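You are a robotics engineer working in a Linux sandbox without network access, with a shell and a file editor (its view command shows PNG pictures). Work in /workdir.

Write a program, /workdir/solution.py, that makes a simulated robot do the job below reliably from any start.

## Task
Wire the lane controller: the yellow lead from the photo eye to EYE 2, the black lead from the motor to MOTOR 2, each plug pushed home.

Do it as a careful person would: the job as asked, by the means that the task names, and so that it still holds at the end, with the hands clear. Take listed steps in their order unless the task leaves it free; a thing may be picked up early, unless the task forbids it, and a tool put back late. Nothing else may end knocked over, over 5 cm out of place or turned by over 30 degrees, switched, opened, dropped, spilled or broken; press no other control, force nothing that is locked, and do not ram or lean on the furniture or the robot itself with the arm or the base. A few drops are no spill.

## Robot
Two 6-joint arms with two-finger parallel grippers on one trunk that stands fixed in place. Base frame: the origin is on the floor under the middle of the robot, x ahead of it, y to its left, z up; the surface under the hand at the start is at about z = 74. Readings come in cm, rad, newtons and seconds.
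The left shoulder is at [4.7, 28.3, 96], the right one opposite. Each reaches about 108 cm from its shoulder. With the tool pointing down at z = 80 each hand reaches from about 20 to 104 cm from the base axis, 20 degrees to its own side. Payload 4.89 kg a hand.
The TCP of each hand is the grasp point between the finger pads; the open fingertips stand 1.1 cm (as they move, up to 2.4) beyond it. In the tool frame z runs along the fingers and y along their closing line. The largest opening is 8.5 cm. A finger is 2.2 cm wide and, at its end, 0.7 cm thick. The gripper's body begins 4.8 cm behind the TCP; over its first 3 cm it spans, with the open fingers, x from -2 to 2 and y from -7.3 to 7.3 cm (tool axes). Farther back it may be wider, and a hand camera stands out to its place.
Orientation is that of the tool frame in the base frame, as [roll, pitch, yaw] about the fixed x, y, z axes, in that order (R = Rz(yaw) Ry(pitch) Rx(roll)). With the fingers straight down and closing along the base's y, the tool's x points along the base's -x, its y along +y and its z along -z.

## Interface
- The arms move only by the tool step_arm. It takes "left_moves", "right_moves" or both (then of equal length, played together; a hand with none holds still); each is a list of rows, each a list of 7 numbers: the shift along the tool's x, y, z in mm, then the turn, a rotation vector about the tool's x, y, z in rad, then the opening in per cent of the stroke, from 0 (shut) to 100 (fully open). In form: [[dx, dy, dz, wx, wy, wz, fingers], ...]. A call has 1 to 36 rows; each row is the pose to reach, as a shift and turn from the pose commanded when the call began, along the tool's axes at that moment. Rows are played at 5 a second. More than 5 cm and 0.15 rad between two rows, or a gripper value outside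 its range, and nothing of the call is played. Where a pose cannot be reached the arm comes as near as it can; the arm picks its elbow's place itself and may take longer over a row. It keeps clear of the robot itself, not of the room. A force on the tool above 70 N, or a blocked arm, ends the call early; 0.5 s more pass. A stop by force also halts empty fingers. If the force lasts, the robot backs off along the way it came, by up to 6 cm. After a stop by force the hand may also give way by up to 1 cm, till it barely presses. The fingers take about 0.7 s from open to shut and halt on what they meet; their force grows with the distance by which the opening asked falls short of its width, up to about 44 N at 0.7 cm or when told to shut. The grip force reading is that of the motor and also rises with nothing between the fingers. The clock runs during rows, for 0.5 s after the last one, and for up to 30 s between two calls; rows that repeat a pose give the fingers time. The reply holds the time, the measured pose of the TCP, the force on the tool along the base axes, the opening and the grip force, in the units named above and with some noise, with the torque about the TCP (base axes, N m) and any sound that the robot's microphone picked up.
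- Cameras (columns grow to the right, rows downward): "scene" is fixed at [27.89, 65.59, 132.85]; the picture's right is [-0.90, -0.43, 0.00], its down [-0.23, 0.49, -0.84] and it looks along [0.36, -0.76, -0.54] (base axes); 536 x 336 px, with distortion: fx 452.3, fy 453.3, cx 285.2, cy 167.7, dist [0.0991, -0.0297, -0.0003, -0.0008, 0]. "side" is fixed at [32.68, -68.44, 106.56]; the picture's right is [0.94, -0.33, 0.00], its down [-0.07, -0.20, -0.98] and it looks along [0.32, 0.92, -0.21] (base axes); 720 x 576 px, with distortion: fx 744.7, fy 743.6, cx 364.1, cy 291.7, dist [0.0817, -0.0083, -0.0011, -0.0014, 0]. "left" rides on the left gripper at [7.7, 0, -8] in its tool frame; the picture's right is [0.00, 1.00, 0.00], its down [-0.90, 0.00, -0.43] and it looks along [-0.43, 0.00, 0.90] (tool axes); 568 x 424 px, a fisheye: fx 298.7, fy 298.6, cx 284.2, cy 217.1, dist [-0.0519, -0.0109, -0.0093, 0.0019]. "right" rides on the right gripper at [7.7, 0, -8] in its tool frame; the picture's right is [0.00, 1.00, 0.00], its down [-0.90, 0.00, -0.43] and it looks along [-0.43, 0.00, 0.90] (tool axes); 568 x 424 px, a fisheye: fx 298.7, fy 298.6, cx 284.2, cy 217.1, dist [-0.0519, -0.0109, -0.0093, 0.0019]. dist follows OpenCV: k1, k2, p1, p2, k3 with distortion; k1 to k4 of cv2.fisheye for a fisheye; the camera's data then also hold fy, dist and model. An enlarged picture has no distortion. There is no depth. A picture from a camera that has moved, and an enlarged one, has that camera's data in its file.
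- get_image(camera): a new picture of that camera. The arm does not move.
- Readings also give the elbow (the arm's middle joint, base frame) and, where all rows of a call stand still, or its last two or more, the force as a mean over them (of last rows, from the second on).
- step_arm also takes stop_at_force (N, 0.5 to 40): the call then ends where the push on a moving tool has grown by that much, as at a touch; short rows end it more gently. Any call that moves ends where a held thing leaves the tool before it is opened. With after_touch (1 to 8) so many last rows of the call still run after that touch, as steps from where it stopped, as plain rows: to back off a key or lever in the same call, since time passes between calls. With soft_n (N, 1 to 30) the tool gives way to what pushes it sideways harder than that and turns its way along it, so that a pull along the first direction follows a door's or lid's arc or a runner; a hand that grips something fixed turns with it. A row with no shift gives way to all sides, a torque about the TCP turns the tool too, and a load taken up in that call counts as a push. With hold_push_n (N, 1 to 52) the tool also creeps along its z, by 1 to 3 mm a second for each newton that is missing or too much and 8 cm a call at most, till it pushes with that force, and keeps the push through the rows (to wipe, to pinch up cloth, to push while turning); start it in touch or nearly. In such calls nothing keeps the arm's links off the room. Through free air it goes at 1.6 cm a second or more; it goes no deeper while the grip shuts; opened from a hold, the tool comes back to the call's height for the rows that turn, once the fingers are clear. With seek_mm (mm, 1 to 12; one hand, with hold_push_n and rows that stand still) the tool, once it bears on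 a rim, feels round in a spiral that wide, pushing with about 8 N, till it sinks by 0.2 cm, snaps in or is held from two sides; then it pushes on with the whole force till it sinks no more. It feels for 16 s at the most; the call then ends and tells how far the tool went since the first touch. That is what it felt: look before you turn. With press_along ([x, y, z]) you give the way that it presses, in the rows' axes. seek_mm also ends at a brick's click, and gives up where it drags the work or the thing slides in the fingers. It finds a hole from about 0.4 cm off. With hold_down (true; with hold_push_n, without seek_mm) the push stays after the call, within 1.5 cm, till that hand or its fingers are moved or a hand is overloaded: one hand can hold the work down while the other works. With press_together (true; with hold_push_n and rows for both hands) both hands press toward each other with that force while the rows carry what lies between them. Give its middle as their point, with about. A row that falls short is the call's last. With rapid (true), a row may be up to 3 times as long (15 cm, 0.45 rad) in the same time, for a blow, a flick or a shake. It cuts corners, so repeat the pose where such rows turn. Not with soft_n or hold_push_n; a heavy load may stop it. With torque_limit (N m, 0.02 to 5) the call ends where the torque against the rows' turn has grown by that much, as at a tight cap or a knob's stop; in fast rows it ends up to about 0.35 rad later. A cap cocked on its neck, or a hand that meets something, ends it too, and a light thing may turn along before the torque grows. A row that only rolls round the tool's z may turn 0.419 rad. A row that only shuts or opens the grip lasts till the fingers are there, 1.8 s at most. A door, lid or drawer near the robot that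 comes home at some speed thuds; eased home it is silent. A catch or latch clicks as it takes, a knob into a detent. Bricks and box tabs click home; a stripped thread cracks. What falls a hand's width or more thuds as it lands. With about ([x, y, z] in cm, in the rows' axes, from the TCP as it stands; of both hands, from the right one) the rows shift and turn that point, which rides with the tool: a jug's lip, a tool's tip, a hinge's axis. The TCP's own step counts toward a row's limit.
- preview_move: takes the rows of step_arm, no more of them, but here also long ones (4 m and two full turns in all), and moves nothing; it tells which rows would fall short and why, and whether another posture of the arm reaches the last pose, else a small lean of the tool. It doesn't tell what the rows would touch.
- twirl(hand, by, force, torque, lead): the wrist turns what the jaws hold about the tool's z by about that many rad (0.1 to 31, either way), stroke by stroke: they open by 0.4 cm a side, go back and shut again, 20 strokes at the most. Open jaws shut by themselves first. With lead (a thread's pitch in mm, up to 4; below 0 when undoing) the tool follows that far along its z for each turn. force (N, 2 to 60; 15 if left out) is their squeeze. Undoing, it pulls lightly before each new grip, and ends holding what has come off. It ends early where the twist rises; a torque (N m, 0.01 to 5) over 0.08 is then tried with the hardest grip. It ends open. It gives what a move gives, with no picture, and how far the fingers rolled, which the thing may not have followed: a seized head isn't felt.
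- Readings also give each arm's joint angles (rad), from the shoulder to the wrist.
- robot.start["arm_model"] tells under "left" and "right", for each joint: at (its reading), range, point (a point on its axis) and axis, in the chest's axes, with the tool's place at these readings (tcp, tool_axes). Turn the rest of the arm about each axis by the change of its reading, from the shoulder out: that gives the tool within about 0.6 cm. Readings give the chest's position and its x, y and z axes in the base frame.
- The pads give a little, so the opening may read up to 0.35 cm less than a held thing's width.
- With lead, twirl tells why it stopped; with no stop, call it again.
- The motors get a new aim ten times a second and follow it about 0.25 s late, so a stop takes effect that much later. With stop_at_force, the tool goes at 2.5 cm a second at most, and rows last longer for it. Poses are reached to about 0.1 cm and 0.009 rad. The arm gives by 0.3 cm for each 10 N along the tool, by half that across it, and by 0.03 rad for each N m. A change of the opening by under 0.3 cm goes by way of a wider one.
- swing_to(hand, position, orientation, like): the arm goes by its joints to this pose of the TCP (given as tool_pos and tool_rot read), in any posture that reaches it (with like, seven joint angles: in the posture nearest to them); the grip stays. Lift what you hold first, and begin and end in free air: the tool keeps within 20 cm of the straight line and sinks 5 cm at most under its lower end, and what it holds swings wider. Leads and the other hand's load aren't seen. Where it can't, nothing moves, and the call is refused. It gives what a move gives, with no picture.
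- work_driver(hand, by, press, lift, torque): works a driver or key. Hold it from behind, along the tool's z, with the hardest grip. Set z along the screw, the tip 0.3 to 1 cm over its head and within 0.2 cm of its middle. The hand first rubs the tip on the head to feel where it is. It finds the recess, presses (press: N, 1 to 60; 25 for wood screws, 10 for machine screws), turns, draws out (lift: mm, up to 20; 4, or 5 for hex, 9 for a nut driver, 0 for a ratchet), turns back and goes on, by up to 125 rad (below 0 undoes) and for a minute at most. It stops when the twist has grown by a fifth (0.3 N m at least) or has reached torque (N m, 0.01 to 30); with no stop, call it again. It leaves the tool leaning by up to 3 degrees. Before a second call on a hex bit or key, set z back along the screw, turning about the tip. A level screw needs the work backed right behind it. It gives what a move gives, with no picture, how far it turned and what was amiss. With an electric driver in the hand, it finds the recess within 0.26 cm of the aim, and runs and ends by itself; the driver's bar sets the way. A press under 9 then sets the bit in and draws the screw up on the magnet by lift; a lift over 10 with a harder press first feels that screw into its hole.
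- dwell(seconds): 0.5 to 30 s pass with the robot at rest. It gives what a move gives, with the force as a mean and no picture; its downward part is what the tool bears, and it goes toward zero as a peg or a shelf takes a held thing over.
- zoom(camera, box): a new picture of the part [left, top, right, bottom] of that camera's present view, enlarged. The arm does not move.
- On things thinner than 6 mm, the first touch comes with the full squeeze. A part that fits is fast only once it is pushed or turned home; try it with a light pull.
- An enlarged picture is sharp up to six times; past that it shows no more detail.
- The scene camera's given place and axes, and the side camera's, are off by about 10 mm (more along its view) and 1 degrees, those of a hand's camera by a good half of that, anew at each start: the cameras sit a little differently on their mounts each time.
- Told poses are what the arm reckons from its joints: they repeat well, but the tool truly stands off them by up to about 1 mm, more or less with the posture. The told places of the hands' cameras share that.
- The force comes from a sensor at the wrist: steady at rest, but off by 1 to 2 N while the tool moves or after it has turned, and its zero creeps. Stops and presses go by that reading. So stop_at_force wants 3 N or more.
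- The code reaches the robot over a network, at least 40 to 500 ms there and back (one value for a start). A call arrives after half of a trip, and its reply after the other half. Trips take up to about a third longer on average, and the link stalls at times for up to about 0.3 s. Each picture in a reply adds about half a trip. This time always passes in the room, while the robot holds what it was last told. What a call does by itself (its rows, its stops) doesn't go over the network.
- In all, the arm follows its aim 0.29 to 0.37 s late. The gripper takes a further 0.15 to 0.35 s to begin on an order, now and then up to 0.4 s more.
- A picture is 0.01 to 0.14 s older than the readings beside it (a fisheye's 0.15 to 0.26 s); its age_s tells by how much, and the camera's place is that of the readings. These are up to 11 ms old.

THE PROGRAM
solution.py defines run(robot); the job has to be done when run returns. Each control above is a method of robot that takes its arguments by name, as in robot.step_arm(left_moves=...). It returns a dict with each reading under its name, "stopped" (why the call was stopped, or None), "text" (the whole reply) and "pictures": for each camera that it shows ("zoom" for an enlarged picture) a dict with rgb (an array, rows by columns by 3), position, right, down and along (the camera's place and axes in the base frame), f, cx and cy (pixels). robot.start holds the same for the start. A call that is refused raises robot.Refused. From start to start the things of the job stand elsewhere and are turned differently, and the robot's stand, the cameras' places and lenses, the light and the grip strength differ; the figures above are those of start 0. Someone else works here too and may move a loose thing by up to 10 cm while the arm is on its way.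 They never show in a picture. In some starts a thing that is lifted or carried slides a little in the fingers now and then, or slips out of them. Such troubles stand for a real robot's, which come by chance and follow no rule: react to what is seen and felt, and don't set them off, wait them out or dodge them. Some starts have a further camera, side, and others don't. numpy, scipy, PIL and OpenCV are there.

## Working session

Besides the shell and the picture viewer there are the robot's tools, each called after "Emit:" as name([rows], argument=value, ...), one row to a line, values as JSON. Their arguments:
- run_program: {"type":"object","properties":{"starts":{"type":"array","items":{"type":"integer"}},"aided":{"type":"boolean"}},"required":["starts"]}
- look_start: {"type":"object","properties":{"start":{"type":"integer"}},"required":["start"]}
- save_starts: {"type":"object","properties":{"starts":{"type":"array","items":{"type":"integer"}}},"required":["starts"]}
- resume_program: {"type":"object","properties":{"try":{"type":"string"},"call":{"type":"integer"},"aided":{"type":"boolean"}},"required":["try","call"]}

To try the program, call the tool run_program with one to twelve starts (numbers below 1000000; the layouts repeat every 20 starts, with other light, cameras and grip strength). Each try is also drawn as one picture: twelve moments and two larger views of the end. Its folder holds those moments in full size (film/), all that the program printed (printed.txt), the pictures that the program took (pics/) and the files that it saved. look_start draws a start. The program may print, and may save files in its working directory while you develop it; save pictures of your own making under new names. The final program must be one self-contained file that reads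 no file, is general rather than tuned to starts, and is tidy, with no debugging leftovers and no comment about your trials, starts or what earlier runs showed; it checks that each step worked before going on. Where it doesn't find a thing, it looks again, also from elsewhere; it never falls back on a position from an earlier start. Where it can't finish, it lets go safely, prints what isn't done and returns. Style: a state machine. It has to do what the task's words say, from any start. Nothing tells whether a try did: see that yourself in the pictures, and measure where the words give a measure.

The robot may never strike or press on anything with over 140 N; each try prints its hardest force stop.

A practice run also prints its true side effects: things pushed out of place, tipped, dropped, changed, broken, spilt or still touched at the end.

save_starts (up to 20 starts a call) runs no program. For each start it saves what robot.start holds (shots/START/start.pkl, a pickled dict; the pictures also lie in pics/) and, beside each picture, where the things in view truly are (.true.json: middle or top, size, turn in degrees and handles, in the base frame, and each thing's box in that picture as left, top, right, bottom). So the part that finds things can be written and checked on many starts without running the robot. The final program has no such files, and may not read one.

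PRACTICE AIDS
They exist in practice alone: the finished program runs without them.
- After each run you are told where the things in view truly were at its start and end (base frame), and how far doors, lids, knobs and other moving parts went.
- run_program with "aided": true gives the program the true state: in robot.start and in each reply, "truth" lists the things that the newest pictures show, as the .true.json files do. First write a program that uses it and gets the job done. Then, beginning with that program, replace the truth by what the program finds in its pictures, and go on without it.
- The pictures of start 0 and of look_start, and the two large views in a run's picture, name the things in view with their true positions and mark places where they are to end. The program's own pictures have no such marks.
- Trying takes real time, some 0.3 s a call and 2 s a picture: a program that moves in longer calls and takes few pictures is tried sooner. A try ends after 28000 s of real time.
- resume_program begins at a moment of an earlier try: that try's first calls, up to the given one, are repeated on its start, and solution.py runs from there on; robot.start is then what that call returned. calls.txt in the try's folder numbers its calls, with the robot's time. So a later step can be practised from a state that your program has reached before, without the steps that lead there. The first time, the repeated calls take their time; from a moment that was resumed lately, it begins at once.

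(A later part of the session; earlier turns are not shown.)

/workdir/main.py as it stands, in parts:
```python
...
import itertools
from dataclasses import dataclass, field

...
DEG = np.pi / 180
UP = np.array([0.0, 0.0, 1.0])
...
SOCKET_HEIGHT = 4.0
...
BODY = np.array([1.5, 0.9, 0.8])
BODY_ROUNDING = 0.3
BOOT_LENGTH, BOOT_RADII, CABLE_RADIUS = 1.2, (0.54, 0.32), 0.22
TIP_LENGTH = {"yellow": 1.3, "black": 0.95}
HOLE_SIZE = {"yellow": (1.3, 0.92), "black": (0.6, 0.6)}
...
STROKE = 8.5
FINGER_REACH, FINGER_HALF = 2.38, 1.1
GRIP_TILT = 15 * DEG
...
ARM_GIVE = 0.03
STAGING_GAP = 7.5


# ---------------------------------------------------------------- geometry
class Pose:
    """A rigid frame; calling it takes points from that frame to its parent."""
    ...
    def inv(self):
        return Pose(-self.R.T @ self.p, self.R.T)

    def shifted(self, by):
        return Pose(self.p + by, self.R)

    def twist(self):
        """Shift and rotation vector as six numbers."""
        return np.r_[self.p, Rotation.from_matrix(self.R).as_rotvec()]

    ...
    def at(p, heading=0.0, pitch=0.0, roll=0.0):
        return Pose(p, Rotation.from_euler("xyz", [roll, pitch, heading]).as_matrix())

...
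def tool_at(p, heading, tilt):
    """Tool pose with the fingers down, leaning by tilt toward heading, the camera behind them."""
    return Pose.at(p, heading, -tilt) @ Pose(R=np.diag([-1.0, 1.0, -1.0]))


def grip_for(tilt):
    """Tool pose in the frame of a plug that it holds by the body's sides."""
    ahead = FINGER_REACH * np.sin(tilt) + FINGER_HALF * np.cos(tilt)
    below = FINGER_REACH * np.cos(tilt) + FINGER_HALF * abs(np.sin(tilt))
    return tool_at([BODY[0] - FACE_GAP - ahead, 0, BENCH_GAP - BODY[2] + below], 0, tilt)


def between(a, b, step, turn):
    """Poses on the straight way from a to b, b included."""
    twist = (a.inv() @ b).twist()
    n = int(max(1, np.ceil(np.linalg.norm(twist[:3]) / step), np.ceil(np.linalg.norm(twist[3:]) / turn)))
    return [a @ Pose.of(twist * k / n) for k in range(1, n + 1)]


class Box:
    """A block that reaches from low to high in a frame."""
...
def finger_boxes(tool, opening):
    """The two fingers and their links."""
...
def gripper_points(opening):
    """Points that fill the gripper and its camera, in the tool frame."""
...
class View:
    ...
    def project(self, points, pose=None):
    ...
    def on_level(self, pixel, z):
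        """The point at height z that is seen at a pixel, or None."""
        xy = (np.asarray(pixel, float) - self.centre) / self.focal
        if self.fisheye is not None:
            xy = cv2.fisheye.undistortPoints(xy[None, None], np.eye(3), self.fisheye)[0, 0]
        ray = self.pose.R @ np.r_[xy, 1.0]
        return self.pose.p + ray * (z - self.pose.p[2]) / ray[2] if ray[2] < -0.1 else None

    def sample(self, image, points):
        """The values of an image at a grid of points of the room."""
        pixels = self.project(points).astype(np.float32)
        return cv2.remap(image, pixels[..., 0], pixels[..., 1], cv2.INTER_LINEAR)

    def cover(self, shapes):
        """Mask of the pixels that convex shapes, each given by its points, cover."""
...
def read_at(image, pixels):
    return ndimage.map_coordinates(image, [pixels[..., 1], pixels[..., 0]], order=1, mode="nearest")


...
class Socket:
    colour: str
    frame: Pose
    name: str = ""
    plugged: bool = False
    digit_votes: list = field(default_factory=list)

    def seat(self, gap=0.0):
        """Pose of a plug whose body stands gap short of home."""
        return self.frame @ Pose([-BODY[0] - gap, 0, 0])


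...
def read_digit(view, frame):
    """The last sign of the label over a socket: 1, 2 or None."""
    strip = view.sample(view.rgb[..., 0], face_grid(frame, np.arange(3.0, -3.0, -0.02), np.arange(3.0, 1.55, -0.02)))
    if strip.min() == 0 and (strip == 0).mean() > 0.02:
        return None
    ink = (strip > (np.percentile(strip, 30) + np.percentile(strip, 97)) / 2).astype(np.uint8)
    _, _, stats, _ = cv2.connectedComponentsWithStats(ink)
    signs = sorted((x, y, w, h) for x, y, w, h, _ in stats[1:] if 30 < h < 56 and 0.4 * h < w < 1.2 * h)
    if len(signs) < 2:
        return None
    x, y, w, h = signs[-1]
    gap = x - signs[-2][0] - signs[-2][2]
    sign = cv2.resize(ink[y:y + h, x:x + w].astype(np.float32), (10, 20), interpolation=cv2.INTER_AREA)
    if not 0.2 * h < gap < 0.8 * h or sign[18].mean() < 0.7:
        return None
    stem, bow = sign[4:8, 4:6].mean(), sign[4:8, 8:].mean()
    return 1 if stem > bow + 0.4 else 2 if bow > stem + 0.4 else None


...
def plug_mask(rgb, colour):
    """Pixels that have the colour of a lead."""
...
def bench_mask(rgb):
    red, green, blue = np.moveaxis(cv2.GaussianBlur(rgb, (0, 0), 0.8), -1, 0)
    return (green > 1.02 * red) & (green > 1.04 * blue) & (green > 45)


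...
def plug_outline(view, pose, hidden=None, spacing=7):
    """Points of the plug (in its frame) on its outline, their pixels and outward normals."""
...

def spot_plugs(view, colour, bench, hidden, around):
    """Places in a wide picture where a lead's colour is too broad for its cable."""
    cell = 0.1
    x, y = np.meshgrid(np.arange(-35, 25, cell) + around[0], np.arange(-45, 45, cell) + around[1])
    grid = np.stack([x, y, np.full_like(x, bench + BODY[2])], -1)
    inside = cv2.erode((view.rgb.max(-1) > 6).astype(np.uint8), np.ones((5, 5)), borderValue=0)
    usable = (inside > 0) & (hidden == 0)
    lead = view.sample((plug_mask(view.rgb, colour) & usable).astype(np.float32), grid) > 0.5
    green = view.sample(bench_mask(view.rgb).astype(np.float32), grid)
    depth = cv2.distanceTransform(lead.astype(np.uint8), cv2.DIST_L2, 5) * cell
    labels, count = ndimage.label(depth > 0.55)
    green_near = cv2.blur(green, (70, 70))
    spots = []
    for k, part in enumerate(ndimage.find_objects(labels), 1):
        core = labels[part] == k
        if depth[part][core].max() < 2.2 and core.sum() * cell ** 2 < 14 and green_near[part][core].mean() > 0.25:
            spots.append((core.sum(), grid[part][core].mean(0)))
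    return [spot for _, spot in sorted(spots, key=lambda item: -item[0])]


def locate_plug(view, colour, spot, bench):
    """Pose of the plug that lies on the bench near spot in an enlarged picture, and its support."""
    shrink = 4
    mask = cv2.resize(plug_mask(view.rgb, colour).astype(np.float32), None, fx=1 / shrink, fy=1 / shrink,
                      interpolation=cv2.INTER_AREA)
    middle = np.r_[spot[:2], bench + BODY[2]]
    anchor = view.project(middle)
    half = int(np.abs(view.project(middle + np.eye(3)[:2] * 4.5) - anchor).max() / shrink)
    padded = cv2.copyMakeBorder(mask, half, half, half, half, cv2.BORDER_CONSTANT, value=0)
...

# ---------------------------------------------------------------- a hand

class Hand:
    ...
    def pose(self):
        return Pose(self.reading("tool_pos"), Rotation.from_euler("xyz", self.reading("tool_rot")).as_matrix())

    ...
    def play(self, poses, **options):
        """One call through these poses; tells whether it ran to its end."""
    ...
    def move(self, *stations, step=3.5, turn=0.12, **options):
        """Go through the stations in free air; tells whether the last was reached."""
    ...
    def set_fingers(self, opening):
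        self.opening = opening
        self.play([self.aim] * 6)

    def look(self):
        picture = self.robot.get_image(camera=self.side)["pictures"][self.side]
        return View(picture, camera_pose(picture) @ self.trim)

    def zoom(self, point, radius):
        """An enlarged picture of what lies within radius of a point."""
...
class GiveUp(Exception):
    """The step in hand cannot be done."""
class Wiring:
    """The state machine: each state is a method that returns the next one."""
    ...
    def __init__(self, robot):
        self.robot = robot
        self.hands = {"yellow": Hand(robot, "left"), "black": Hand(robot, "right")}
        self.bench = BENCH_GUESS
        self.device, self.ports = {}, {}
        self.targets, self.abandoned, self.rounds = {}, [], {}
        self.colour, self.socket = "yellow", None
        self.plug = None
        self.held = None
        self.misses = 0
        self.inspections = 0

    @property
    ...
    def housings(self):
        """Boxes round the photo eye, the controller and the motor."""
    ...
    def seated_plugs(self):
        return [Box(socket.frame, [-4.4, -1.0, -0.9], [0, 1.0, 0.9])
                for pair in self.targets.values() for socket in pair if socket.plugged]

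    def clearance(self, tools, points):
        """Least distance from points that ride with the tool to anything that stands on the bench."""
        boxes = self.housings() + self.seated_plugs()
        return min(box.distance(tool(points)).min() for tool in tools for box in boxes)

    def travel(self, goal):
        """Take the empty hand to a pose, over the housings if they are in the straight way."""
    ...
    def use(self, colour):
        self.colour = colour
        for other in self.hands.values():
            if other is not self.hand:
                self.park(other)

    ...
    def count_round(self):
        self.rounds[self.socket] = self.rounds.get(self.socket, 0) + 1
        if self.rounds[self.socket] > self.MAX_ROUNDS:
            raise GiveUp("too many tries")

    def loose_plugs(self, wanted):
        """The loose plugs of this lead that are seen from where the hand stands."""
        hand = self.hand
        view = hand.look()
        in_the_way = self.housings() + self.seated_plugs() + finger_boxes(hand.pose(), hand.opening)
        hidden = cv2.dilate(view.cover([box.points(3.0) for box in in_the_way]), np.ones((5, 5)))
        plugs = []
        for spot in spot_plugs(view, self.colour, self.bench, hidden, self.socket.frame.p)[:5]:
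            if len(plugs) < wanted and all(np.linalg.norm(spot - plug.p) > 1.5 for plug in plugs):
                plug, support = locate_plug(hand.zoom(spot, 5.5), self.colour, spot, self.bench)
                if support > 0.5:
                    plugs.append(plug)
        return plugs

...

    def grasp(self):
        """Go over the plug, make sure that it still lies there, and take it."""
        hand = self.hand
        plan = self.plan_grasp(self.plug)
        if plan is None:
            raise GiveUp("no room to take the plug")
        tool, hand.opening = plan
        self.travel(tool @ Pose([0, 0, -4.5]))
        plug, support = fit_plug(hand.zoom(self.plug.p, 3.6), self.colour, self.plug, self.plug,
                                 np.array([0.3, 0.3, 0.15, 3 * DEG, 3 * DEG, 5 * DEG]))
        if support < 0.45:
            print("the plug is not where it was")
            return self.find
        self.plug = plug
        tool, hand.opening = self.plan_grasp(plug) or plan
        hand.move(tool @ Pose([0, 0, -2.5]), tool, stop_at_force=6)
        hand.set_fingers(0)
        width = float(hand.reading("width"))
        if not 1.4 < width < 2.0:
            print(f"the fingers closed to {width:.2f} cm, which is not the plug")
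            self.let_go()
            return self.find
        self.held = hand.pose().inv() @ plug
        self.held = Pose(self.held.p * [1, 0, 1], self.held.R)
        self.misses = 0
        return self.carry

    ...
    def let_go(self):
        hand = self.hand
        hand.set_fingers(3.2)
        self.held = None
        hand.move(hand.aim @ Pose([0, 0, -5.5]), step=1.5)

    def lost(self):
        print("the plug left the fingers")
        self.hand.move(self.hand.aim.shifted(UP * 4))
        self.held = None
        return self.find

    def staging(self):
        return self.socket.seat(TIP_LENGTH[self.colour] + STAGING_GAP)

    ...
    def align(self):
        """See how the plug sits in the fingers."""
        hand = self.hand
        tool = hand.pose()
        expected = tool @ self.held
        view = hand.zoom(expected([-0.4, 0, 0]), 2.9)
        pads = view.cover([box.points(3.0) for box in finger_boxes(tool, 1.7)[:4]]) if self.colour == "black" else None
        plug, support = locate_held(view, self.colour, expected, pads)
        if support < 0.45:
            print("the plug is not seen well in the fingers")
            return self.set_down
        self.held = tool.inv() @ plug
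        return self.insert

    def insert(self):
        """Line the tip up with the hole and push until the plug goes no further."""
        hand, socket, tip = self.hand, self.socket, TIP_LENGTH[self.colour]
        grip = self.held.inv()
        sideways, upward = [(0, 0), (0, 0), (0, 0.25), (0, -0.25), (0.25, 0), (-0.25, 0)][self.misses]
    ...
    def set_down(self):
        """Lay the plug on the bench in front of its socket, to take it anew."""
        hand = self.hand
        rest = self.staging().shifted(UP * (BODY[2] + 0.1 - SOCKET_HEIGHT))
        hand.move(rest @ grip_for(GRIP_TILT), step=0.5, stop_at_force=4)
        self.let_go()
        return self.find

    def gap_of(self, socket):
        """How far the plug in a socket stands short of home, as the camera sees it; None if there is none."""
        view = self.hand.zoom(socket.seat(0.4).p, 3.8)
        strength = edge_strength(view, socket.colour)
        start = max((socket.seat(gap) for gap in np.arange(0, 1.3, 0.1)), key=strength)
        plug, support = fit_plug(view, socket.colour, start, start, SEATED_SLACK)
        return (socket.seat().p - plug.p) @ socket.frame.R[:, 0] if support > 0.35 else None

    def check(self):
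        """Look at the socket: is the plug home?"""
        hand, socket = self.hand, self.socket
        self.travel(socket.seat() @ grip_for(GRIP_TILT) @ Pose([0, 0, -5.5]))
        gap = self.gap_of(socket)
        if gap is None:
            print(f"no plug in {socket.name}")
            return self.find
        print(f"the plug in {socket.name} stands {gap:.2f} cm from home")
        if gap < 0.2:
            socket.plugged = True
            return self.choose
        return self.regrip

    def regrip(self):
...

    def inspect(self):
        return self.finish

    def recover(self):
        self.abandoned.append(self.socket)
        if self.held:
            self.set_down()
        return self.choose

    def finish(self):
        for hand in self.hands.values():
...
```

View /workdir/view/a.png

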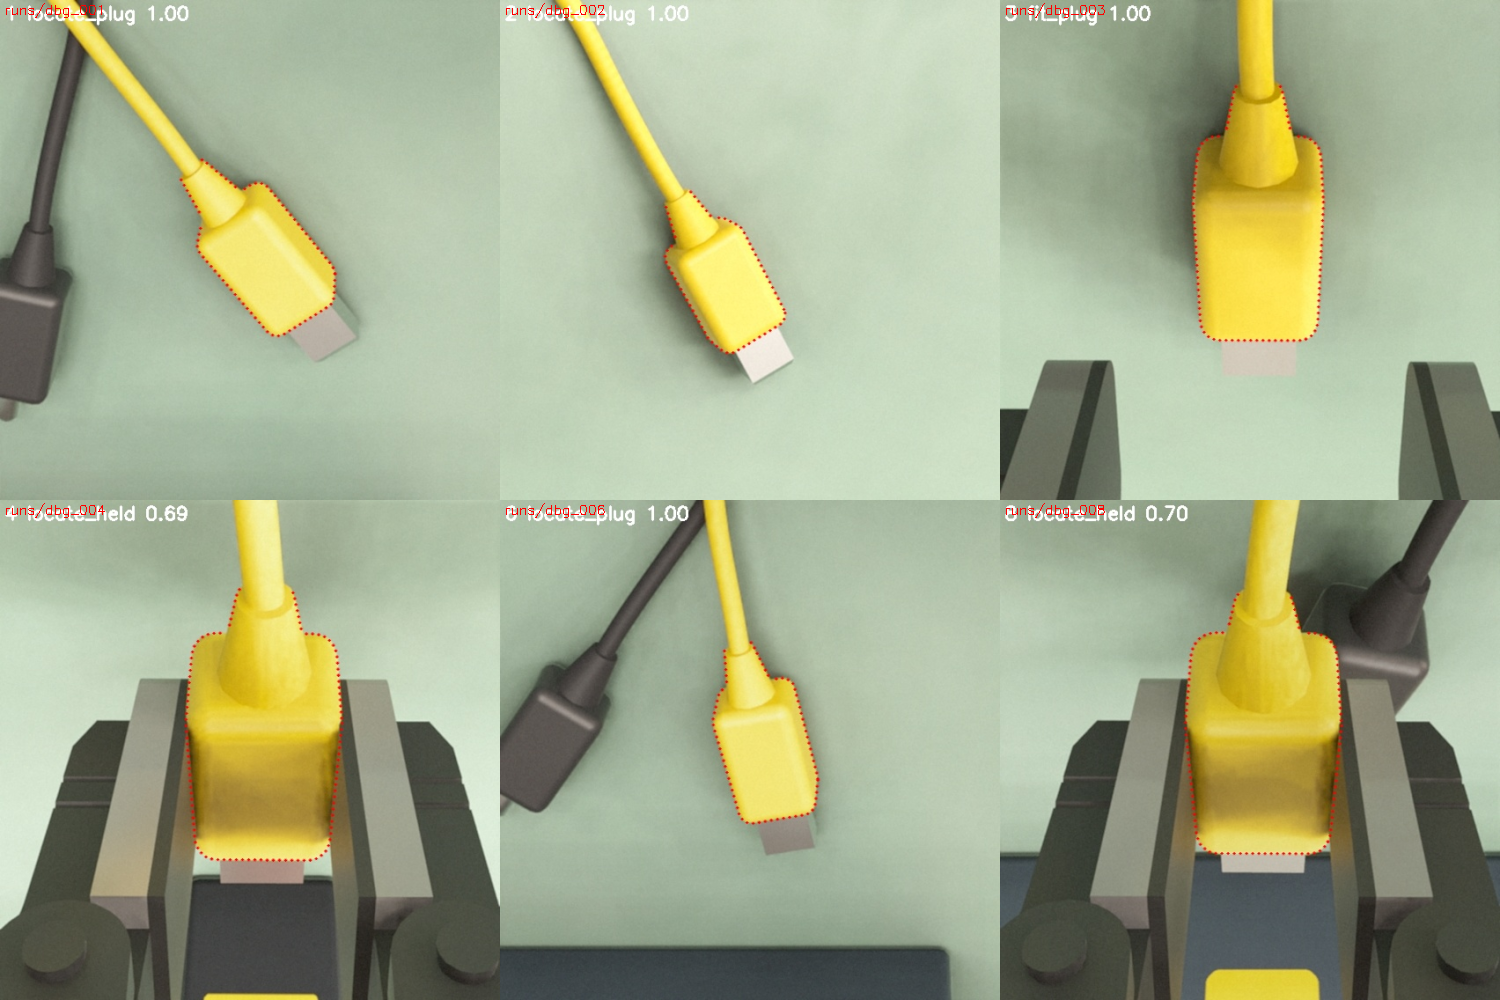

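```bash
cd /workdir && cp main.py main_v1.py && python3 - <<'E'
s=open('main.py').read()
def rep(a,b,n=1):
    global s
    assert s.count(a)==n,(a,s.count(a))
    s=s.replace(a,b)
def cut(a,b,new):
    global s
    i=s.index(a); j=s.index(b,i)
    s=s[:i]+new+s[j:]
rep("from dataclasses import dataclass, field","from dataclasses import dataclass")
rep("    digit_votes: list = field(default_factory=list)\n","")
rep("BOOT_LENGTH, BOOT_RADII, CABLE_RADIUS = 1.2, (0.54, 0.32), 0.22\n","BOOT_LENGTH, BOOT_RADII = 1.2, (0.54, 0.32)\nCABLE_LENGTH, CABLE_RADIUS = 32.0, 0.22\n")
rep("    if strip.min() == 0 and (strip == 0).mean() > 0.02:","    if (strip == 0).mean() > 0.02:")
cut("def spot_plugs(","def locate_plug(","")
rep("# ---------------------------------------------------------------- a hand\n",'''# ---------------------------------------------------------------- leads on the bench

TRACE_STEP = 0.5


@dataclass
class LeadEnd:
    """A loose end: points of the cable from there on, and the plug's pose if it was made out."""
    cable: np.ndarray
    plug: Pose = None


class Overview:
    """A wide picture of the bench, with the pixels that show the leads."""

    def __init__(self, view, bench, in_the_way):
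        self.view, self.bench = view, bench
        inside = cv2.erode((view.rgb.max(-1) > 6).astype(np.uint8), np.ones((5, 5)), borderValue=0)
        hidden = cv2.dilate(view.cover([box.points(3.0) for box in in_the_way]), np.ones((5, 5)))
        self.usable = (inside > 0) & (hidden == 0)
        self.leads = {colour: plug_mask(view.rgb, colour) & self.usable for colour in TIP_LENGTH}
        self.any_lead = self.leads["yellow"] | self.leads["black"]

    def spots(self, colour, frame):
        """Places before a frame where a lead's colour is too broad for its cable."""
        cell = 0.1
        x, y = np.meshgrid(np.arange(-45, 14, cell), np.arange(-36, 36, cell))
        grid = Pose(np.r_[frame.p[:2], self.bench + BODY[2]], frame.R)(np.stack([x, y, 0 * x], -1))
        lead = self.view.sample(self.leads[colour].astype(np.float32), grid) > 0.5
        green = cv2.blur(self.view.sample(bench_mask(self.view.rgb).astype(np.float32), grid), (70, 70))
        depth = cv2.distanceTransform(lead.astype(np.uint8), cv2.DIST_L2, 5) * cell
        labels, _ = ndimage.label(depth > 0.55)
        spots = []
        for k, part in enumerate(ndimage.find_objects(labels), 1):
            core = labels[part] == k
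            if depth[part][core].max() < 2.2 and core.sum() * cell ** 2 < 14 and green[part][core].mean() > 0.25:
                spots.append((core.sum(), grid[part][core].mean(0)))
        return [spot for _, spot in sorted(spots, key=lambda item: -item[0])]

    def trace(self, colour, plug):
        """Points of the cable from a plug's boot on, as far as it can be followed, also under other things."""
        evidence = np.where(self.leads[colour], 0.65, np.where(self.usable & ~self.any_lead, -0.35, -0.08))
        evidence = cv2.GaussianBlur(evidence, (0, 0), 0.8)
        neck, start = (self.view.on_level(self.view.project(plug([-BODY[0] - back, 0, 0])), self.bench + CABLE_RADIUS)
                       for back in (0, BOOT_LENGTH))
        if neck is None or start is None:
            return plug.p[None]
        ways, headings, scores = start[None, None], np.arctan2(*(start - neck)[1::-1])[None], np.zeros(1)
        best_score, best = 0.0, ways[0]
        for _ in range(int((CABLE_LENGTH + 2 * BODY[0]) / TRACE_STEP)):
            parents, turns = (a.ravel() for a in np.meshgrid(np.arange(len(ways)), np.linspace(-0.3, 0.3, 9)))
            turned = headings[parents] + turns
            ahead = ways[parents, -1] + TRACE_STEP * np.c_[np.cos(turned), np.sin(turned), 0 * turned]
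            gained = scores[parents] + read_at(evidence, self.view.project(ahead)) - 1.5 * turns ** 2
            order = np.argsort(-gained)
            _, first = np.unique(np.round(np.c_[ahead[order, :2], turned[order]] / 0.15), axis=0, return_index=True)
            keep = order[np.sort(first)[:150]]
            ways = np.concatenate([ways[parents[keep]], ahead[keep, None]], 1)
            headings, scores = turned[keep], gained[keep]
            if scores[0] < best_score - 2.2:
                break
            if scores[0] > best_score:
                best_score, best = scores[0], ways[0]
        return best

    def cluttered(self, tool, inner, opening, own=None):
        """Does a lead lie where the fingers of a tool come down and close, other than the plug own?"""
        mask = self.any_lead
        if own is not None:
            shape = Box(own, -BODY - [BOOT_LENGTH, 0.15, 0.1], BODY + [1.4, 0.15, 0.1]).points(3.0)
            mask = mask & (cv2.dilate(self.view.cover([shape]), np.ones((3, 3))) == 0)
        across = np.arange(inner, opening / 2 + 0.9, 0.1)
        x, y = np.meshgrid(np.arange(-FINGER_HALF, FINGER_HALF, 0.1), np.r_[across, -across])
        grid = tool(np.stack([x, y, np.full_like(x, FINGER_REACH)], -1))
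        return self.view.sample(mask.astype(np.float32), grid).sum() * 0.01 > 0.3

    def crosses(self, colour, points):
        """For each of some points on the bench, whether a lead of that colour lies on it."""
        mask = cv2.dilate(self.leads[colour].astype(np.float32), np.ones((5, 5)))
        return self.view.sample(mask, points[None])[0] > 0.5


# ---------------------------------------------------------------- a hand
''')
rep('''        self.plug = None
        self.held = None
        self.misses = 0
        self.inspections = 0
''','''        self.overview, self.plug, self.haul = None, None, None
        self.held = None
        self.misses = 0
        self.unchecked = set()
''')
cut("    def loose_plugs(","    def grasp(self):",'''    def partner(self):
        """The socket for the other end of the lead in hand."""
        return next(socket for socket in self.targets[self.colour] if socket is not self.socket)

    def loose_ends(self, middle):
        """The loose ends of this lead that are seen from where the hand stands."""
        hand, partner = self.hand, self.partner()
        in_the_way = self.housings() + self.seated_plugs() + finger_boxes(hand.pose(), hand.opening)
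        self.overview = Overview(hand.look(), self.bench, in_the_way)
        wanted = 1 if partner.plugged else 2
        ends = []
        for spot in self.overview.spots(self.colour, middle)[:5]:
            if len(ends) < wanted and all(np.linalg.norm(spot - end.plug.p) > 1.5 for end in ends):
                plug, support = locate_plug(hand.zoom(spot, 5.5), self.colour, spot, self.bench)
                cable = self.overview.trace(self.colour, plug)
                if support > (0.5 if len(cable) * TRACE_STEP > 6 else 0.8):
                    ends.append(LeadEnd(cable, plug))
        if len(ends) == wanted - 1:
            cable = ends[0].cable if ends else self.overview.trace(self.colour, partner.seat())
            if len(cable) * TRACE_STEP > 0.7 * CABLE_LENGTH:
                ends.append(LeadEnd(cable[::-1]))
        return ends

    def find(self):
        """Look for the end that goes into this socket, and see whether its plug can be taken as it lies."""
        self.count_round()
        hand, socket, partner = self.hand, self.socket, self.partner()
        middle = Pose((socket.frame.p + partner.frame.p) / 2, socket.frame.R)
        toward = socket.frame.p - partner.frame.p
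        hand.opening = STROKE
        choices = []
        for back, aside, height in [(14, -3, 24), (5, -3, 21), (26, -3, 24), (10, -18, 22), (10, 12, 22)]:
            self.travel(tool_at(middle([-back, aside * hand.sign, height - SOCKET_HEIGHT]), middle.heading, 0))
            ends = self.loose_ends(middle)
            if ends:
                end = max(ends, key=lambda end: end.cable[0] @ toward)
                rank = (partner.plugged or len(ends) == 2, end.plug is not None)
                choices.append((rank, end, self.overview))
                if all(rank):
                    break
        if not choices:
            print(f"no loose end of the {self.colour} lead in sight")
            return self.check
        _, end, self.overview = max(choices, key=lambda choice: choice[0])
        self.plug = end.plug
        if self.plug:
            print(f"{self.colour} plug for {socket.name} at {self.plug.p.round(2)}, "
                  f"heading {self.plug.heading / DEG:.0f} deg")
            if self.lies_free(self.plug) and self.rounds[socket] % 4:
                return self.grasp
        self.haul = self.plan_drag(end.cable)
        return self.drag if self.haul else self.grasp if self.plug else self.check

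    def plan_grasp(self, plug):
        """Tool pose and opening with which the plug can be taken from above, or None."""
        level = Pose.at(plug.p, plug.heading)
        plans = []
        for tilt, opening in itertools.product(np.array([15, 22, 29]) * DEG, (3.2, 2.6)):
            tool = level @ grip_for(tilt)
            way = [tool @ Pose([0, 0, -back]) for back in (0, 1.5, 3, 4.5)]
            if self.clearance(way, gripper_points(opening)) > 0.3:
                plans.append((tool, opening))
        return min(plans, key=lambda plan: self.overview.cluttered(plan[0], BODY[1], plan[1], plug), default=None)

    def lies_free(self, plug):
        """Is there room for the fingers, and no lead already wired that the plug would be lifted over?"""
        plan = self.plan_grasp(plug)
        if plan is None or self.overview.cluttered(plan[0], BODY[1], plan[1], plug):
            return False
        way = np.linspace(plug.p, np.r_[self.staging().p[:2], plug.p[2]], 100)
        return not any(self.overview.crosses(colour, way).any() for colour, pair in self.targets.items()
                       if colour != self.colour and any(socket.plugged for socket in pair))

    def plan_drag(self, cable):
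        """Tool poses where the cable is pinched and where it is let go, so that its end comes out into the open."""
        partner, points = self.partner(), gripper_points(CABLE_OPENING)
        near = cable[:int(0.5 * CABLE_LENGTH / TRACE_STEP)]
        crossed = np.any([self.overview.crosses(colour, near) for colour in TIP_LENGTH if colour != self.colour], axis=0)
        beyond = max(np.flatnonzero(crossed), default=0)
        for k in sorted(range(6, min(len(cable) - 3, len(near) + 8)), key=lambda k: k < beyond):
            tangent = cable[k - 3] - cable[k + 3]
            heading = (np.arctan2(tangent[1], tangent[0]) + np.pi / 2) % np.pi - np.pi / 2
            start = tool_at(np.r_[cable[k, :2], self.bench + FINGER_REACH], heading, 0)
            depth = max(14 + min(k * TRACE_STEP, 8), 5 - self.socket.frame.inv()(start.p)[0])
            goal = np.r_[self.socket.frame([-depth, 0, 0])[:2], start.p[2]]
            if partner.plugged:
                anchor = np.r_[partner.frame.p[:2], start.p[2]]
                goal = anchor + (goal - anchor) * min(1, (CABLE_LENGTH - k * TRACE_STEP) / np.linalg.norm(goal - anchor))
            stop = Pose(goal, start.R)
            if (not self.overview.cluttered(start, 0.6, CABLE_OPENING)
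                    and self.clearance(between(start.shifted(UP * 5), start, 2, 1) + between(start, stop, 2, 1), points) > 0.5):
                return start, stop
        return None

    def drag(self):
        """Draw an end that is hard to get at into the open by its cable."""
        hand, (start, stop) = self.hand, self.haul
        print(f"drawing the {self.colour} lead into the open")
        hand.opening = CABLE_OPENING
        self.travel(start.shifted(UP * 5))
        hand.move(start.shifted(UP * 0.8), start.shifted(-UP * 0.4), step=0.3, stop_at_force=4)
        above = hand.aim.p[2] - start.p[2] + 0.1
        if above < 0.6:
            hand.play([start.shifted(UP * above)] * 2)
            hand.set_fingers(0)
            lifted = [Pose(start.p + share * (stop.p - start.p) + UP * 2, start.R) for share in (0.25, 0.85)]
            if not hand.move(*lifted, stop.shifted(UP * (above + 0.2)), step=1.0, stop_at_force=6):
                hand.move(hand.aim.shifted(UP * (stop.p[2] + 0.4 - hand.aim.p[2])), step=0.5, stop_at_force=4)
        self.let_go()
        return self.find

''')
rep("STAGING_GAP = 7.5\n","STAGING_GAP = 7.5\nCABLE_OPENING = 2.6\n")
rep('''        if plan is None:
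            raise GiveUp("no room to take the plug")
''','''        if plan is None:
            print("no room to take the plug")
            return self.find
''')
rep('''        print("the plug left the fingers")
        self.hand.move(self.hand.aim.shifted(UP * 4))
        self.held = None
        return self.find
''','''        print("the plug left the fingers")
        self.let_go()
        return self.check
''')
rep('''        self.held = tool.inv() @ plug
        return self.insert
''','''        self.held = tool.inv() @ plug
        halfway = self.socket.seat(TIP_LENGTH[self.colour] / 2) @ self.held.inv()
        if self.clearance([halfway], gripper_points(2 * BODY[1])) < 0 or halfway.R[2, 2] > -np.cos(42 * DEG):
            print("the plug has shifted too far in the fingers")
            return self.set_down
        return self.insert
''')
rep("hand.move(rest @ grip_for(GRIP_TILT), step=0.5, stop_at_force=4)","hand.move(rest @ grip_for(GRIP_TILT), step=0.5, stop_at_force=4)")
rep('''        gap = self.gap_of(socket)
        if gap is None:
            print(f"no plug in {socket.name}")
            return self.find
        print(f"the plug in {socket.name} stands {gap:.2f} cm from home")
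        if gap < 0.2:
            socket.plugged = True
            return self.choose
        return self.regrip
''','''        gap = self.gap_of(socket)
        socket.plugged = gap is not None and gap < 0.2
        self.unchecked.discard(socket)
        if gap is None:
            print(f"no plug in {socket.name}")
            return self.find
        print(f"the plug in {socket.name} stands {gap:.2f} cm from home")
        return self.choose if socket.plugged else self.regrip
''')
rep('''            raise GiveUp("too many tries")
''','''            raise GiveUp("too many tries")
        self.unchecked.update(socket for pair in self.targets.values() for socket in pair if socket.plugged)
''')
rep('''    def inspect(self):
        return self.finish
''','''    def inspect(self):
        """Look again at each plug that a later step may have loosened."""
        for colour in sorted(self.targets, key=lambda colour: colour != self.colour):
            for socket in self.targets[colour]:
                if socket in self.unchecked:
                    self.use(colour)
                    self.socket = socket
                    return self.check
        return self.finish
''')
open('main.py','w').write(s)
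E
cat > footer.py <<'E'


# ======== development wrapper
import pickle as _pk, time as _time, builtins as _bi
_N=[0]; _LOG=[]; _R=[None]; _F=[None]
def _log(*a,**k):
    _bi.print(*a,**k,file=_F[0]); _F[0].flush()
_QUIET=('socket of','pushed with','the plug in','yellow plug for','black plug for')
def print(*a,**k):
    _log(*a,**k)
    t=' '.join(map(str,a))
    if not t.startswith(_QUIET) and not t.endswith(': home'): _bi.print('c%d'%_R[0].n,t)
def _draw(view,pose,tag,hidden=None):
    im=view.picture['rgb'][...,::-1].copy(); im=(255*(im/255.)**0.75).astype(np.uint8)
    if hidden is not None: im[hidden>0]//=2
    _,px,_n=plug_outline(view,pose,hidden)
    for u,v in px: cv2.circle(im,(int(round(u*8)),int(round(v*8))),8,(0,0,255),-1,cv2.LINE_AA,3)
    cv2.putText(im,tag,(5,42),0,0.7,(255,255,255),2); _N[0]+=1
    cv2.imwrite('dbg_%03d.jpg'%_N[0],im)
def _fmt(p): return '%s rpy %s'%(p.p.round(2),Rotation.from_matrix(p.R).as_euler('xyz',degrees=True).round(1))
def _truth(p):
    T=[t for t in (_R[0].truth or []) if 'plug' in t['name']]
    if not T: return ''
    t=min(T,key=lambda t:np.linalg.norm(np.array(t['centre'])-p.p)); c=np.array(t['centre'])
    return ' | true %s yaw %s tilt %s ft %s err %s'%(t['centre'],t['yaw']+90,t['tilt'],t['foot_top_z'],(p([0.05 if 'yellow' in t['name'] else -0.125,0,0])-c).round(2))
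_depth=[0]
def _wrap(name):
    f=globals()[name]
    def g(view,colour,*a,**k):
        _depth[0]+=1; t=_time.process_time()
        try: r=f(view,colour,*a,**k)
        finally: _depth[0]-=1
        if _depth[0]==0:
            hid=a[1] if name=='locate_held' else None
            _draw(view,r[0],'%d %s %.2f'%(_N[0]+1,name,r[1]),hid)
            ex=''
            if name=='locate_held':
                d=(a[0].inv()@r[0]).twist(); ex=' d %s %s'%(d[:3].round(2),np.degrees(d[3:]).round(1))
            _log('   #%d %s %s sup %.2f%s%s (%.1fs)'%(_N[0],name,_fmt(r[0]),r[1],ex,_truth(r[0]),_time.process_time()-t))
            _LOG.append((name,_N[0],view.picture,(view.pose.p,view.pose.R),colour,[(x.p,x.R) if isinstance(x,Pose) else x for x in a],(r[0].p,r[0].R),r[1],_R[0].truth))
        return r
    globals()[name]=g
for _n in('fit_plug','locate_plug','locate_held'): _wrap(_n)
_adj=adjust
def adjust(s,k):
    r=_adj(s,k); t=r[0].twist(); _LOG.append(('adjust',[(k.index(a),v.picture['position'],c) for a,v,c in s])); _log('   adjust trim',t[:3].round(2),np.degrees(t[3:]).round(2),'misfit',r[2].round(1)); return r
_rd=read_digit
def read_digit(v,f):
    r=_rd(v,f); _log('   digit',f.p[1].round(1),r); return r
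_tr=Overview.trace
def _trace(self,colour,plug):
    t=_time.process_time(); r=_tr(self,colour,plug); t=_time.process_time()-t
    im=self.view.picture['rgb'][...,::-1].copy(); im[~self.usable]//=2; im[self.leads['black']]=(120,0,0); im[self.leads['yellow']]=(0,160,255)
    im=cv2.resize(im,None,fx=2,fy=2)
    for u,v in self.view.project(r): cv2.circle(im,(int(round((u*2+.5)*8)),int(round((v*2+.5)*8))),10,(0,0,255),-1,cv2.LINE_AA,3)
    _N[0]+=1; cv2.imwrite('dbg_%03d.jpg'%_N[0],im)
    _log('   #%d trace %.1f cm %s -> %s (%.2fs)'%(_N[0],len(r)*TRACE_STEP,r[0].round(1),r[-1].round(1),t)); return r
Overview.trace=_trace
class _Rob:
    def __init__(s,r): s.r=r; s.start=r.start; s.Refused=r.Refused; s.truth=r.start.get('truth'); s.n=0; s.t=0
    def __getattr__(s,n):
        def f(**k):
            r=getattr(s.r,n)(**k); s.n+=1; s.truth=r.get('truth',s.truth); s.t=r.get('time',s.t)
            if n=='step_arm':
                h='left' if 'left_moves' in k else 'right'
                ex=[l for l in r['text'].split('\n') if not l.startswith(('left','right','chest','time'))]
                F=np.array(r[h+'_contact_force'])
                if r['stopped'] or ex or np.linalg.norm(F)>4: _log('   call',s.n,h,r[h+'_tool_pos'],'F',F,'w',r[h+'_width'],r['stopped'],ex)
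                if r['stopped']: _bi.print('c%d stopped:'%s.n,str(r['stopped'])[:100])
            return r
        return f
def _state(name):
    f=getattr(Wiring,name)
    def g(self):
        _log('[%s] call %d t %.0f'%(name,_R[0].n,_R[0].t))
        if name=='drag': _log('   haul',_fmt(self.haul[0]),self.haul[1].p.round(1))
        return f(self)
    g.__name__=name; setattr(Wiring,name,g)
for _n in 'survey measure find grasp carry align insert push set_down check regrip inspect recover finish lost unroll drag'.split():
    if hasattr(Wiring,_n): _state(_n)
def run(robot):
    np.set_printoptions(suppress=True,linewidth=200)
    _N[0]=0; _LOG.clear(); _R[0]=_Rob(robot); _F[0]=open('log.txt','w')
    try: Wiring(_R[0]).run()
    finally: _pk.dump(_LOG,open('fits.pkl','wb')); _F[0].close()
E
cat main.py footer.py > solution.py; python3 -c "import solution"; python3 -m pyflakes main.py 2>&1 | head
```

```text
python3.13: No module named pyflakes
```

Emit:
run_program(starts=[2,11,13], aided=true)

```text
start 2: the program ran to its end; ended at 291 s after 154 calls; force stops 0; side effects: none; picture: runs/009_start2/film.png
truly, at the start (base frame, cm): yellow lead middle [62.4, 13.3, 74.3]; yellow plug middle [74.1, 18.3, 74.8], turned -106.0 degrees; yellow plug middle [69.8, 2.9, 74.8], turned -106.0 degrees; black lead middle [72.3, -13.9, 74.3]; black plug middle [85.1, -18.1, 74.8], turned -66.0 degrees; black plug middle [77.8, -1.6, 74.8], turned -66.0 degrees
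truly, at the end (base frame, cm): yellow lead middle [73.3, 13.7, 76.6]; yellow plug middle [82.5, 24.0, 78.0], turned -90.0 degrees; yellow plug middle [82.5, 3.5, 78.0], turned -90.0 degrees; black lead middle [72.5, -17.0, 76.0]; black plug middle [82.4, -25.0, 78.0], turned -90.0 degrees; black plug middle [82.4, -8.8, 78.0], turned -90.0 degrees
c53 the plug has shifted too far in the fingers
c98 drawing the black lead into the open
c100 stopped: stopped in row 20 (right hand): the force on the tool changed by as much as was asked; the commanded

start 11: the program ran to its end; ended at 417 s after 246 calls; force stops 0; side effects: none; picture: runs/009_start11/film.png
truly, at the start (base frame, cm): yellow lead middle [58.7, 9.2, 74.4]; yellow plug middle [62.4, 21.4, 74.8], turned -55.0 degrees; yellow plug middle [71.3, 8.3, 74.9], turned -55.0 degrees; black lead middle [61.1, -3.6, 74.4]; black plug middle [68.5, -14.7, 74.8], turned -105.0 degrees; black plug middle [73.0, 2.6, 74.8], turned -104.0 degrees
truly, at the end (base frame, cm): yellow lead middle [64.9, 15.2, 75.2]; yellow plug middle [77.5, 23.9, 77.9], turned -88.0 degrees; yellow plug middle [68.7, 0.4, 74.8], turned -131.0 degrees; black lead middle [67.5, -16.9, 76.0]; black plug middle [77.4, -25.0, 78.0], turned -90.0 degrees; black plug middle [77.4, -8.8, 78.0], turned -90.0 degrees
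c58 the plug has shifted too far in the fingers
c59 stopped: stopped in row 6 (left hand): the force on the tool changed by as much as was asked; the commanded p
c64 drawing the yellow lead into the open
c66 stopped: stopped in row 21 (left hand): the force on the tool changed by as much as was asked; the commanded 
c80 the plug has shifted too far in the fingers
c81 stopped: stopped in row 8 (left hand): the force on the tool changed by as much as was asked; the commanded p
c86 drawing the yellow lead into the open
c88 stopped: stopped in row 21 (left hand): the force on the tool changed by as much as was asked; the commanded 
c102 the plug has shifted too far in the fingers
c111 stopped: stopped in row 3 (left hand): the force on the tool changed by as much as was asked; the commanded p
c114 the plug has shifted too far in the fingers
c115 stopped: stopped in row 9 (left hand): the force on the tool changed by as much as was asked; the commanded p
c123 stopped: stopped in row 3 (left hand): the force on the tool changed by as much as was asked; the commanded p
c126 the plug has shifted too far in the fingers
c127 stopped: stopped in row 9 (left hand): the force on the tool changed by as much as was asked; the commanded p
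c132 drawing the yellow lead into the open
c134 stopped: stopped in row 20 (left hand): the force on the tool changed by as much as was asked; the commanded 
c148 the plug has shifted too far in the fingers
c160 the plug has shifted too far in the fingers
c163 gave up in find: too many tries
c212 drawing the black lead into the open
c214 stopped: stopped in row 20 (right hand): the force on the tool changed by as much as was asked; the commanded
c246 yellow plug in EYE 2: NOT DONE

start 13: the program ran to its end; ended at 247 s after 142 calls; force stops 0; side effects: none; picture: runs/009_start13/film.png
truly, at the start (base frame, cm): yellow lead middle [71.0, 13.2, 74.3]; yellow plug middle [82.7, 18.3, 74.8], turned -105.0 degrees; yellow plug middle [78.5, 2.9, 74.8], turned -105.0 degrees; black lead middle [63.7, -9.3, 74.3]; black plug middle [76.5, -13.2, 74.8], turned -65.0 degrees; black plug middle [69.0, 3.1, 74.8], turned -65.0 degrees
truly, at the end (base frame, cm): yellow lead middle [73.4, 13.7, 76.5]; yellow plug middle [82.5, 24.0, 78.0], turned -90.0 degrees; yellow plug middle [82.5, 3.5, 78.0], turned -90.0 degrees; black lead middle [72.5, -16.9, 76.1]; black plug middle [82.4, -25.0, 78.0], turned -90.0 degrees; black plug middle [82.4, -8.8, 78.0], turned -90.0 degrees
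c27 drawing the yellow lead into the open
c29 stopped: stopped in row 21 (left hand): the force on the tool changed by as much as was asked; the commanded
```

```bash
cd /workdir && grep -v "digit" runs/009_start11/log.txt | cut -c1-230 | sed -n '28,100p'; grep -B3 -A3 "shifted" runs/009_start2/log.txt | cut -c1-230
```

```text
   call 44 left [77.51, 23.96, 80.03] F [-28.5   0.3   8.6] w 1.8 None []
pushed with 29 N to 0.09 cm from home, and it snapped in
   call 45 left [77.46, 23.97, 80.0] F [-4.6 -1.2  3.8] w 1.8 None []
[check] call 47 t 68
   #7 fit_plug [77.38 24.16 77.85] rpy [ 0.2 -1.   1.3] sup 0.84 | true [77.5, 24.0, 77.9] yaw 1.0 tilt 93 ft [77.0, 78.8] err [-0.07  0.16 -0.05] (0.0s)
the plug in the photo eye stands 0.16 cm from home
[find] call 49 t 69
   #8 locate_plug [73.14  7.76 74.69] rpy [-0.  1. 11.] sup 1.00 | true [73.1, 7.6, 74.9] yaw 11.0 tilt 86 ft [73.9, 75.9] err [ 0.08  0.17 -0.21] (0.1s)
   #9 trace 35.5 cm [70.7  7.2 74.1] -> [75.5 25.4 74.1] (0.15s)
yellow plug for EYE 2 at [73.14  7.76 74.69], heading 11 deg
[grasp] call 52 t 71
   #10 fit_plug [73.08  7.82 74.77] rpy [-0.2  3.  10.5] sup 1.00 | true [73.1, 7.6, 74.9] yaw 11.0 tilt 86 ft [73.9, 75.9] err [ 0.03  0.23 -0.14] (0.0s)
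[carry] call 56 t 80
[align] call 57 t 82
   #11 locate_held [68.66  3.83 77.9 ] rpy [-0.2 -0.4 -0.2] sup 0.71 d [ 0.03  0.16 -0.07] [-0.1 -0.6 -0.1] | true [68.7, 3.6, 78.1] yaw 0.0 tilt 90 ft [77.3, 78.9] err [ 0.01  0.23 -0.2 ] (0.4s)
the plug has shifted too far in the fingers
[set_down] call 58 t 82
   call 59 left [67.96, 3.69, 78.34] F [1. 0. 1.] w 1.8 stopped in row 6 (left hand): the force on the tool changed by as much as was asked; the commanded pose now lies on the row's line, as far along as the tool got ["stopped in 
[find] call 61 t 89
   #12 locate_plug [69.54  3.7  74.7 ] rpy [ -0.3   0.  -21.2] sup 1.00 | true [69.6, 3.5, 74.8] yaw -21.0 tilt 90 ft [74.0, 75.6] err [-0.01  0.19 -0.1 ] (0.1s)
   #13 trace 35.5 cm [67.2  4.6 74.1] -> [75.7 25.4 74.1] (0.14s)
yellow plug for EYE 2 at [69.54  3.7  74.7 ], heading -21 deg
[drag] call 64 t 91
   haul [60.06  8.89 76.29] rpy [180.    0.  119.4] [61.2  8.9 76.3]
drawing the yellow lead into the open
   call 66 left [60.08, 8.87, 76.33] F [0.3 0.5 0.8] w 2.64 stopped in row 21 (left hand): the force on the tool changed by as much as was asked; the commanded pose now lies on the row's line, as far along as the tool got ["stoppe
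[find] call 71 t 110
   #14 locate_plug [69.09  1.54 74.7 ] rpy [ -0.1  -0.2 -38.2] sup 1.00 | true [69.1, 1.4, 74.8] yaw -38.0 tilt 90 ft [74.0, 75.6] err [ 0.03  0.11 -0.1 ] (0.2s)
   #15 trace 35.5 cm [67.1  3.1 74.1] -> [75.9 25.4 74.1] (0.13s)
yellow plug for EYE 2 at [69.09  1.54 74.7 ], heading -38 deg
[grasp] call 74 t 112
   #16 fit_plug [69.13  1.57 74.65] rpy [ -0.2  -0.1 -38.3] sup 1.00 | true [69.1, 1.4, 74.8] yaw -38.0 tilt 90 ft [74.0, 75.6] err [ 0.07  0.14 -0.15] (0.0s)
[carry] call 78 t 121
[align] call 79 t 124
   #17 locate_held [68.77  3.87 77.88] rpy [-0.1 -0.4 -0.4] sup 0.69 d [0.11 0.15 0.01] [-0.1 -0.2 -0.4] | true [68.8, 3.7, 78.0] yaw 0.0 tilt 90 ft [77.2, 78.8] err [ 0.02  0.17 -0.12] (0.8s)
the plug has shifted too far in the fingers
[set_down] call 80 t 124
   call 81 left [68.1, 3.64, 77.53] F [-0.1  0.7 -0.4] w 1.8 stopped in row 8 (left hand): the force on the tool changed by as much as was asked; the commanded pose now lies on the row's line, as far along as the tool got ["stoppe
[find] call 83 t 132
   #18 locate_plug [69.15  3.38 74.7 ] rpy [ -0.3   0.  -23.4] sup 1.00 | true [69.2, 3.2, 74.8] yaw -23.0 tilt 90 ft [74.0, 75.6] err [-0.    0.16 -0.1 ] (0.2s)
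   #19 trace 35.5 cm [66.8  4.3 74.1] -> [75.6 25.4 74.1] (0.15s)
yellow plug for EYE 2 at [69.15  3.38 74.7 ], heading -23 deg
[drag] call 86 t 133
   haul [59.88  8.93 76.29] rpy [180.    0.  119.4] [61.1  9.  76.3]
drawing the yellow lead into the open
   call 88 left [59.93, 8.93, 76.33] F [-0.5  0.3  1.4] w 2.61 stopped in row 21 (left hand): the force on the tool changed by as much as was asked; the commanded pose now lies on the row's line, as far along as the tool got ["sto
[find] call 93 t 152
   #20 locate_plug [69.29  1.98 74.7 ] rpy [ -0.1  -0.  -35.4] sup 1.00 | true [69.3, 1.8, 74.8] yaw -35.0 tilt 90 ft [74.0, 75.6] err [ 0.03  0.15 -0.1 ] (0.1s)
   #21 trace 35.5 cm [67.3  3.4 74.1] -> [75.7 25.4 74.1] (0.14s)
yellow plug for EYE 2 at [69.29  1.98 74.7 ], heading -35 deg
[grasp] call 96 t 155
   #22 fit_plug [69.35  1.98 74.65] rpy [ -0.2  -0.1 -35.4] sup 1.00 | true [69.3, 1.8, 74.8] yaw -35.0 tilt 90 ft [74.0, 75.6] err [ 0.09  0.15 -0.15] (0.0s)
[carry] call 100 t 164
[align] call 101 t 167
   #23 locate_held [68.76  3.86 77.89] rpy [ 0.3 -0.6 -0.5] sup 0.68 d [0.06 0.14 0.02] [-0.1 -0.5 -0.4] | true [68.8, 3.7, 78.0] yaw 0.0 tilt 90 ft [77.2, 78.8] err [ 0.01  0.16 -0.11] (0.6s)
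the plug has shifted too far in the fingers
[set_down] call 102 t 167
[find] call 105 t 174
   #24 locate_plug [68.95  3.61 74.69] rpy [ -0.3   0.1 -22.7] sup 1.00 | true [69.0, 3.4, 74.8] yaw -23.0 tilt 90 ft [74.0, 75.6] err [-0.01  0.19 -0.11] (0.1s)
   #25 trace 35.5 cm [66.6  4.5 74.1] -> [75.6 25.4 74.1] (0.13s)
yellow plug for EYE 2 at [68.95  3.61 74.69], heading -23 deg
[grasp] call 108 t 176
   #26 fit_plug [68.98  3.61 74.7 ] rpy [ -0.2  -0.  -22.7] sup 1.00 | true [69.0, 3.4, 74.8] yaw -23.0 tilt 90 ft [74.0, 75.6] err [ 0.03  0.19 -0.1 ] (0.0s)
   call 111 left [68.34, 3.86, 77.29] F [0.6 0.8 0.7] w 3.27 stopped in row 3 (left hand): the force on the tool changed by as much as was asked; the commanded pose now lies on the row's line, as far along as the tool got ["stoppe
[carry] call 112 t 185
[align] call 113 t 187
   #27 locate_held [68.71  3.85 77.88] rpy [ 0.3 -0.2 -0.1] sup 0.69 d [ 0.08  0.18 -0.03] [ 0.3 -0.3 -0.1] | true [68.8, 3.6, 78.0] yaw 0.0 tilt 90 ft [77.2, 78.8] err [-0.04  0.25 -0.12] (0.6s)
the plug has shifted too far in the fingers
[set_down] call 114 t 187
   call 115 left [68.08, 3.71, 77.31] F [ 0.2 -0.3  0.4] w 1.8 stopped in row 9 (left hand): the force on the tool changed by as much as was asked; the commanded pose now lies on the row's line, as far along as the tool got ["stop
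[find] call 117 t 195
   #28 locate_plug [69.21  3.78 74.69] rpy [ -0.2   0.2 -20.1] sup 1.00 | true [69.3, 3.6, 74.8] yaw -20.0 tilt 90 ft [74.0, 75.6] err [-0.04  0.16 -0.11] (0.1s)
   #29 trace 35.5 cm [66.8  4.6 74.1] -> [75.7 25.4 74.1] (0.14s)
[carry] call 51 t 86
[align] call 52 t 90
   #11 locate_held [73.57  3.54 77.96] rpy [ 0.2 -0.5 -0.3] sup 0.67 d [-0.07  0.01  0.01] [ 0.3 -0.5 -0.2] | true [73.7, 3.5, 78.0] yaw 0.0 tilt 90 ft [77.2, 78.9] err [-0.08  0.04 -0.04] (0.7s)
the plug has shifted too far in the fingers
[set_down] call 53 t 90
[find] call 56 t 98
   #12 locate_plug [73.93  3.56 74.77] rpy [  0.1  -0.1 -31.9] sup 1.00 | true [73.9, 3.5, 74.8] yaw -32.0 tilt 90 ft [74.0, 75.6] err [ 0.08  0.04 -0.03] (0.1s)
```

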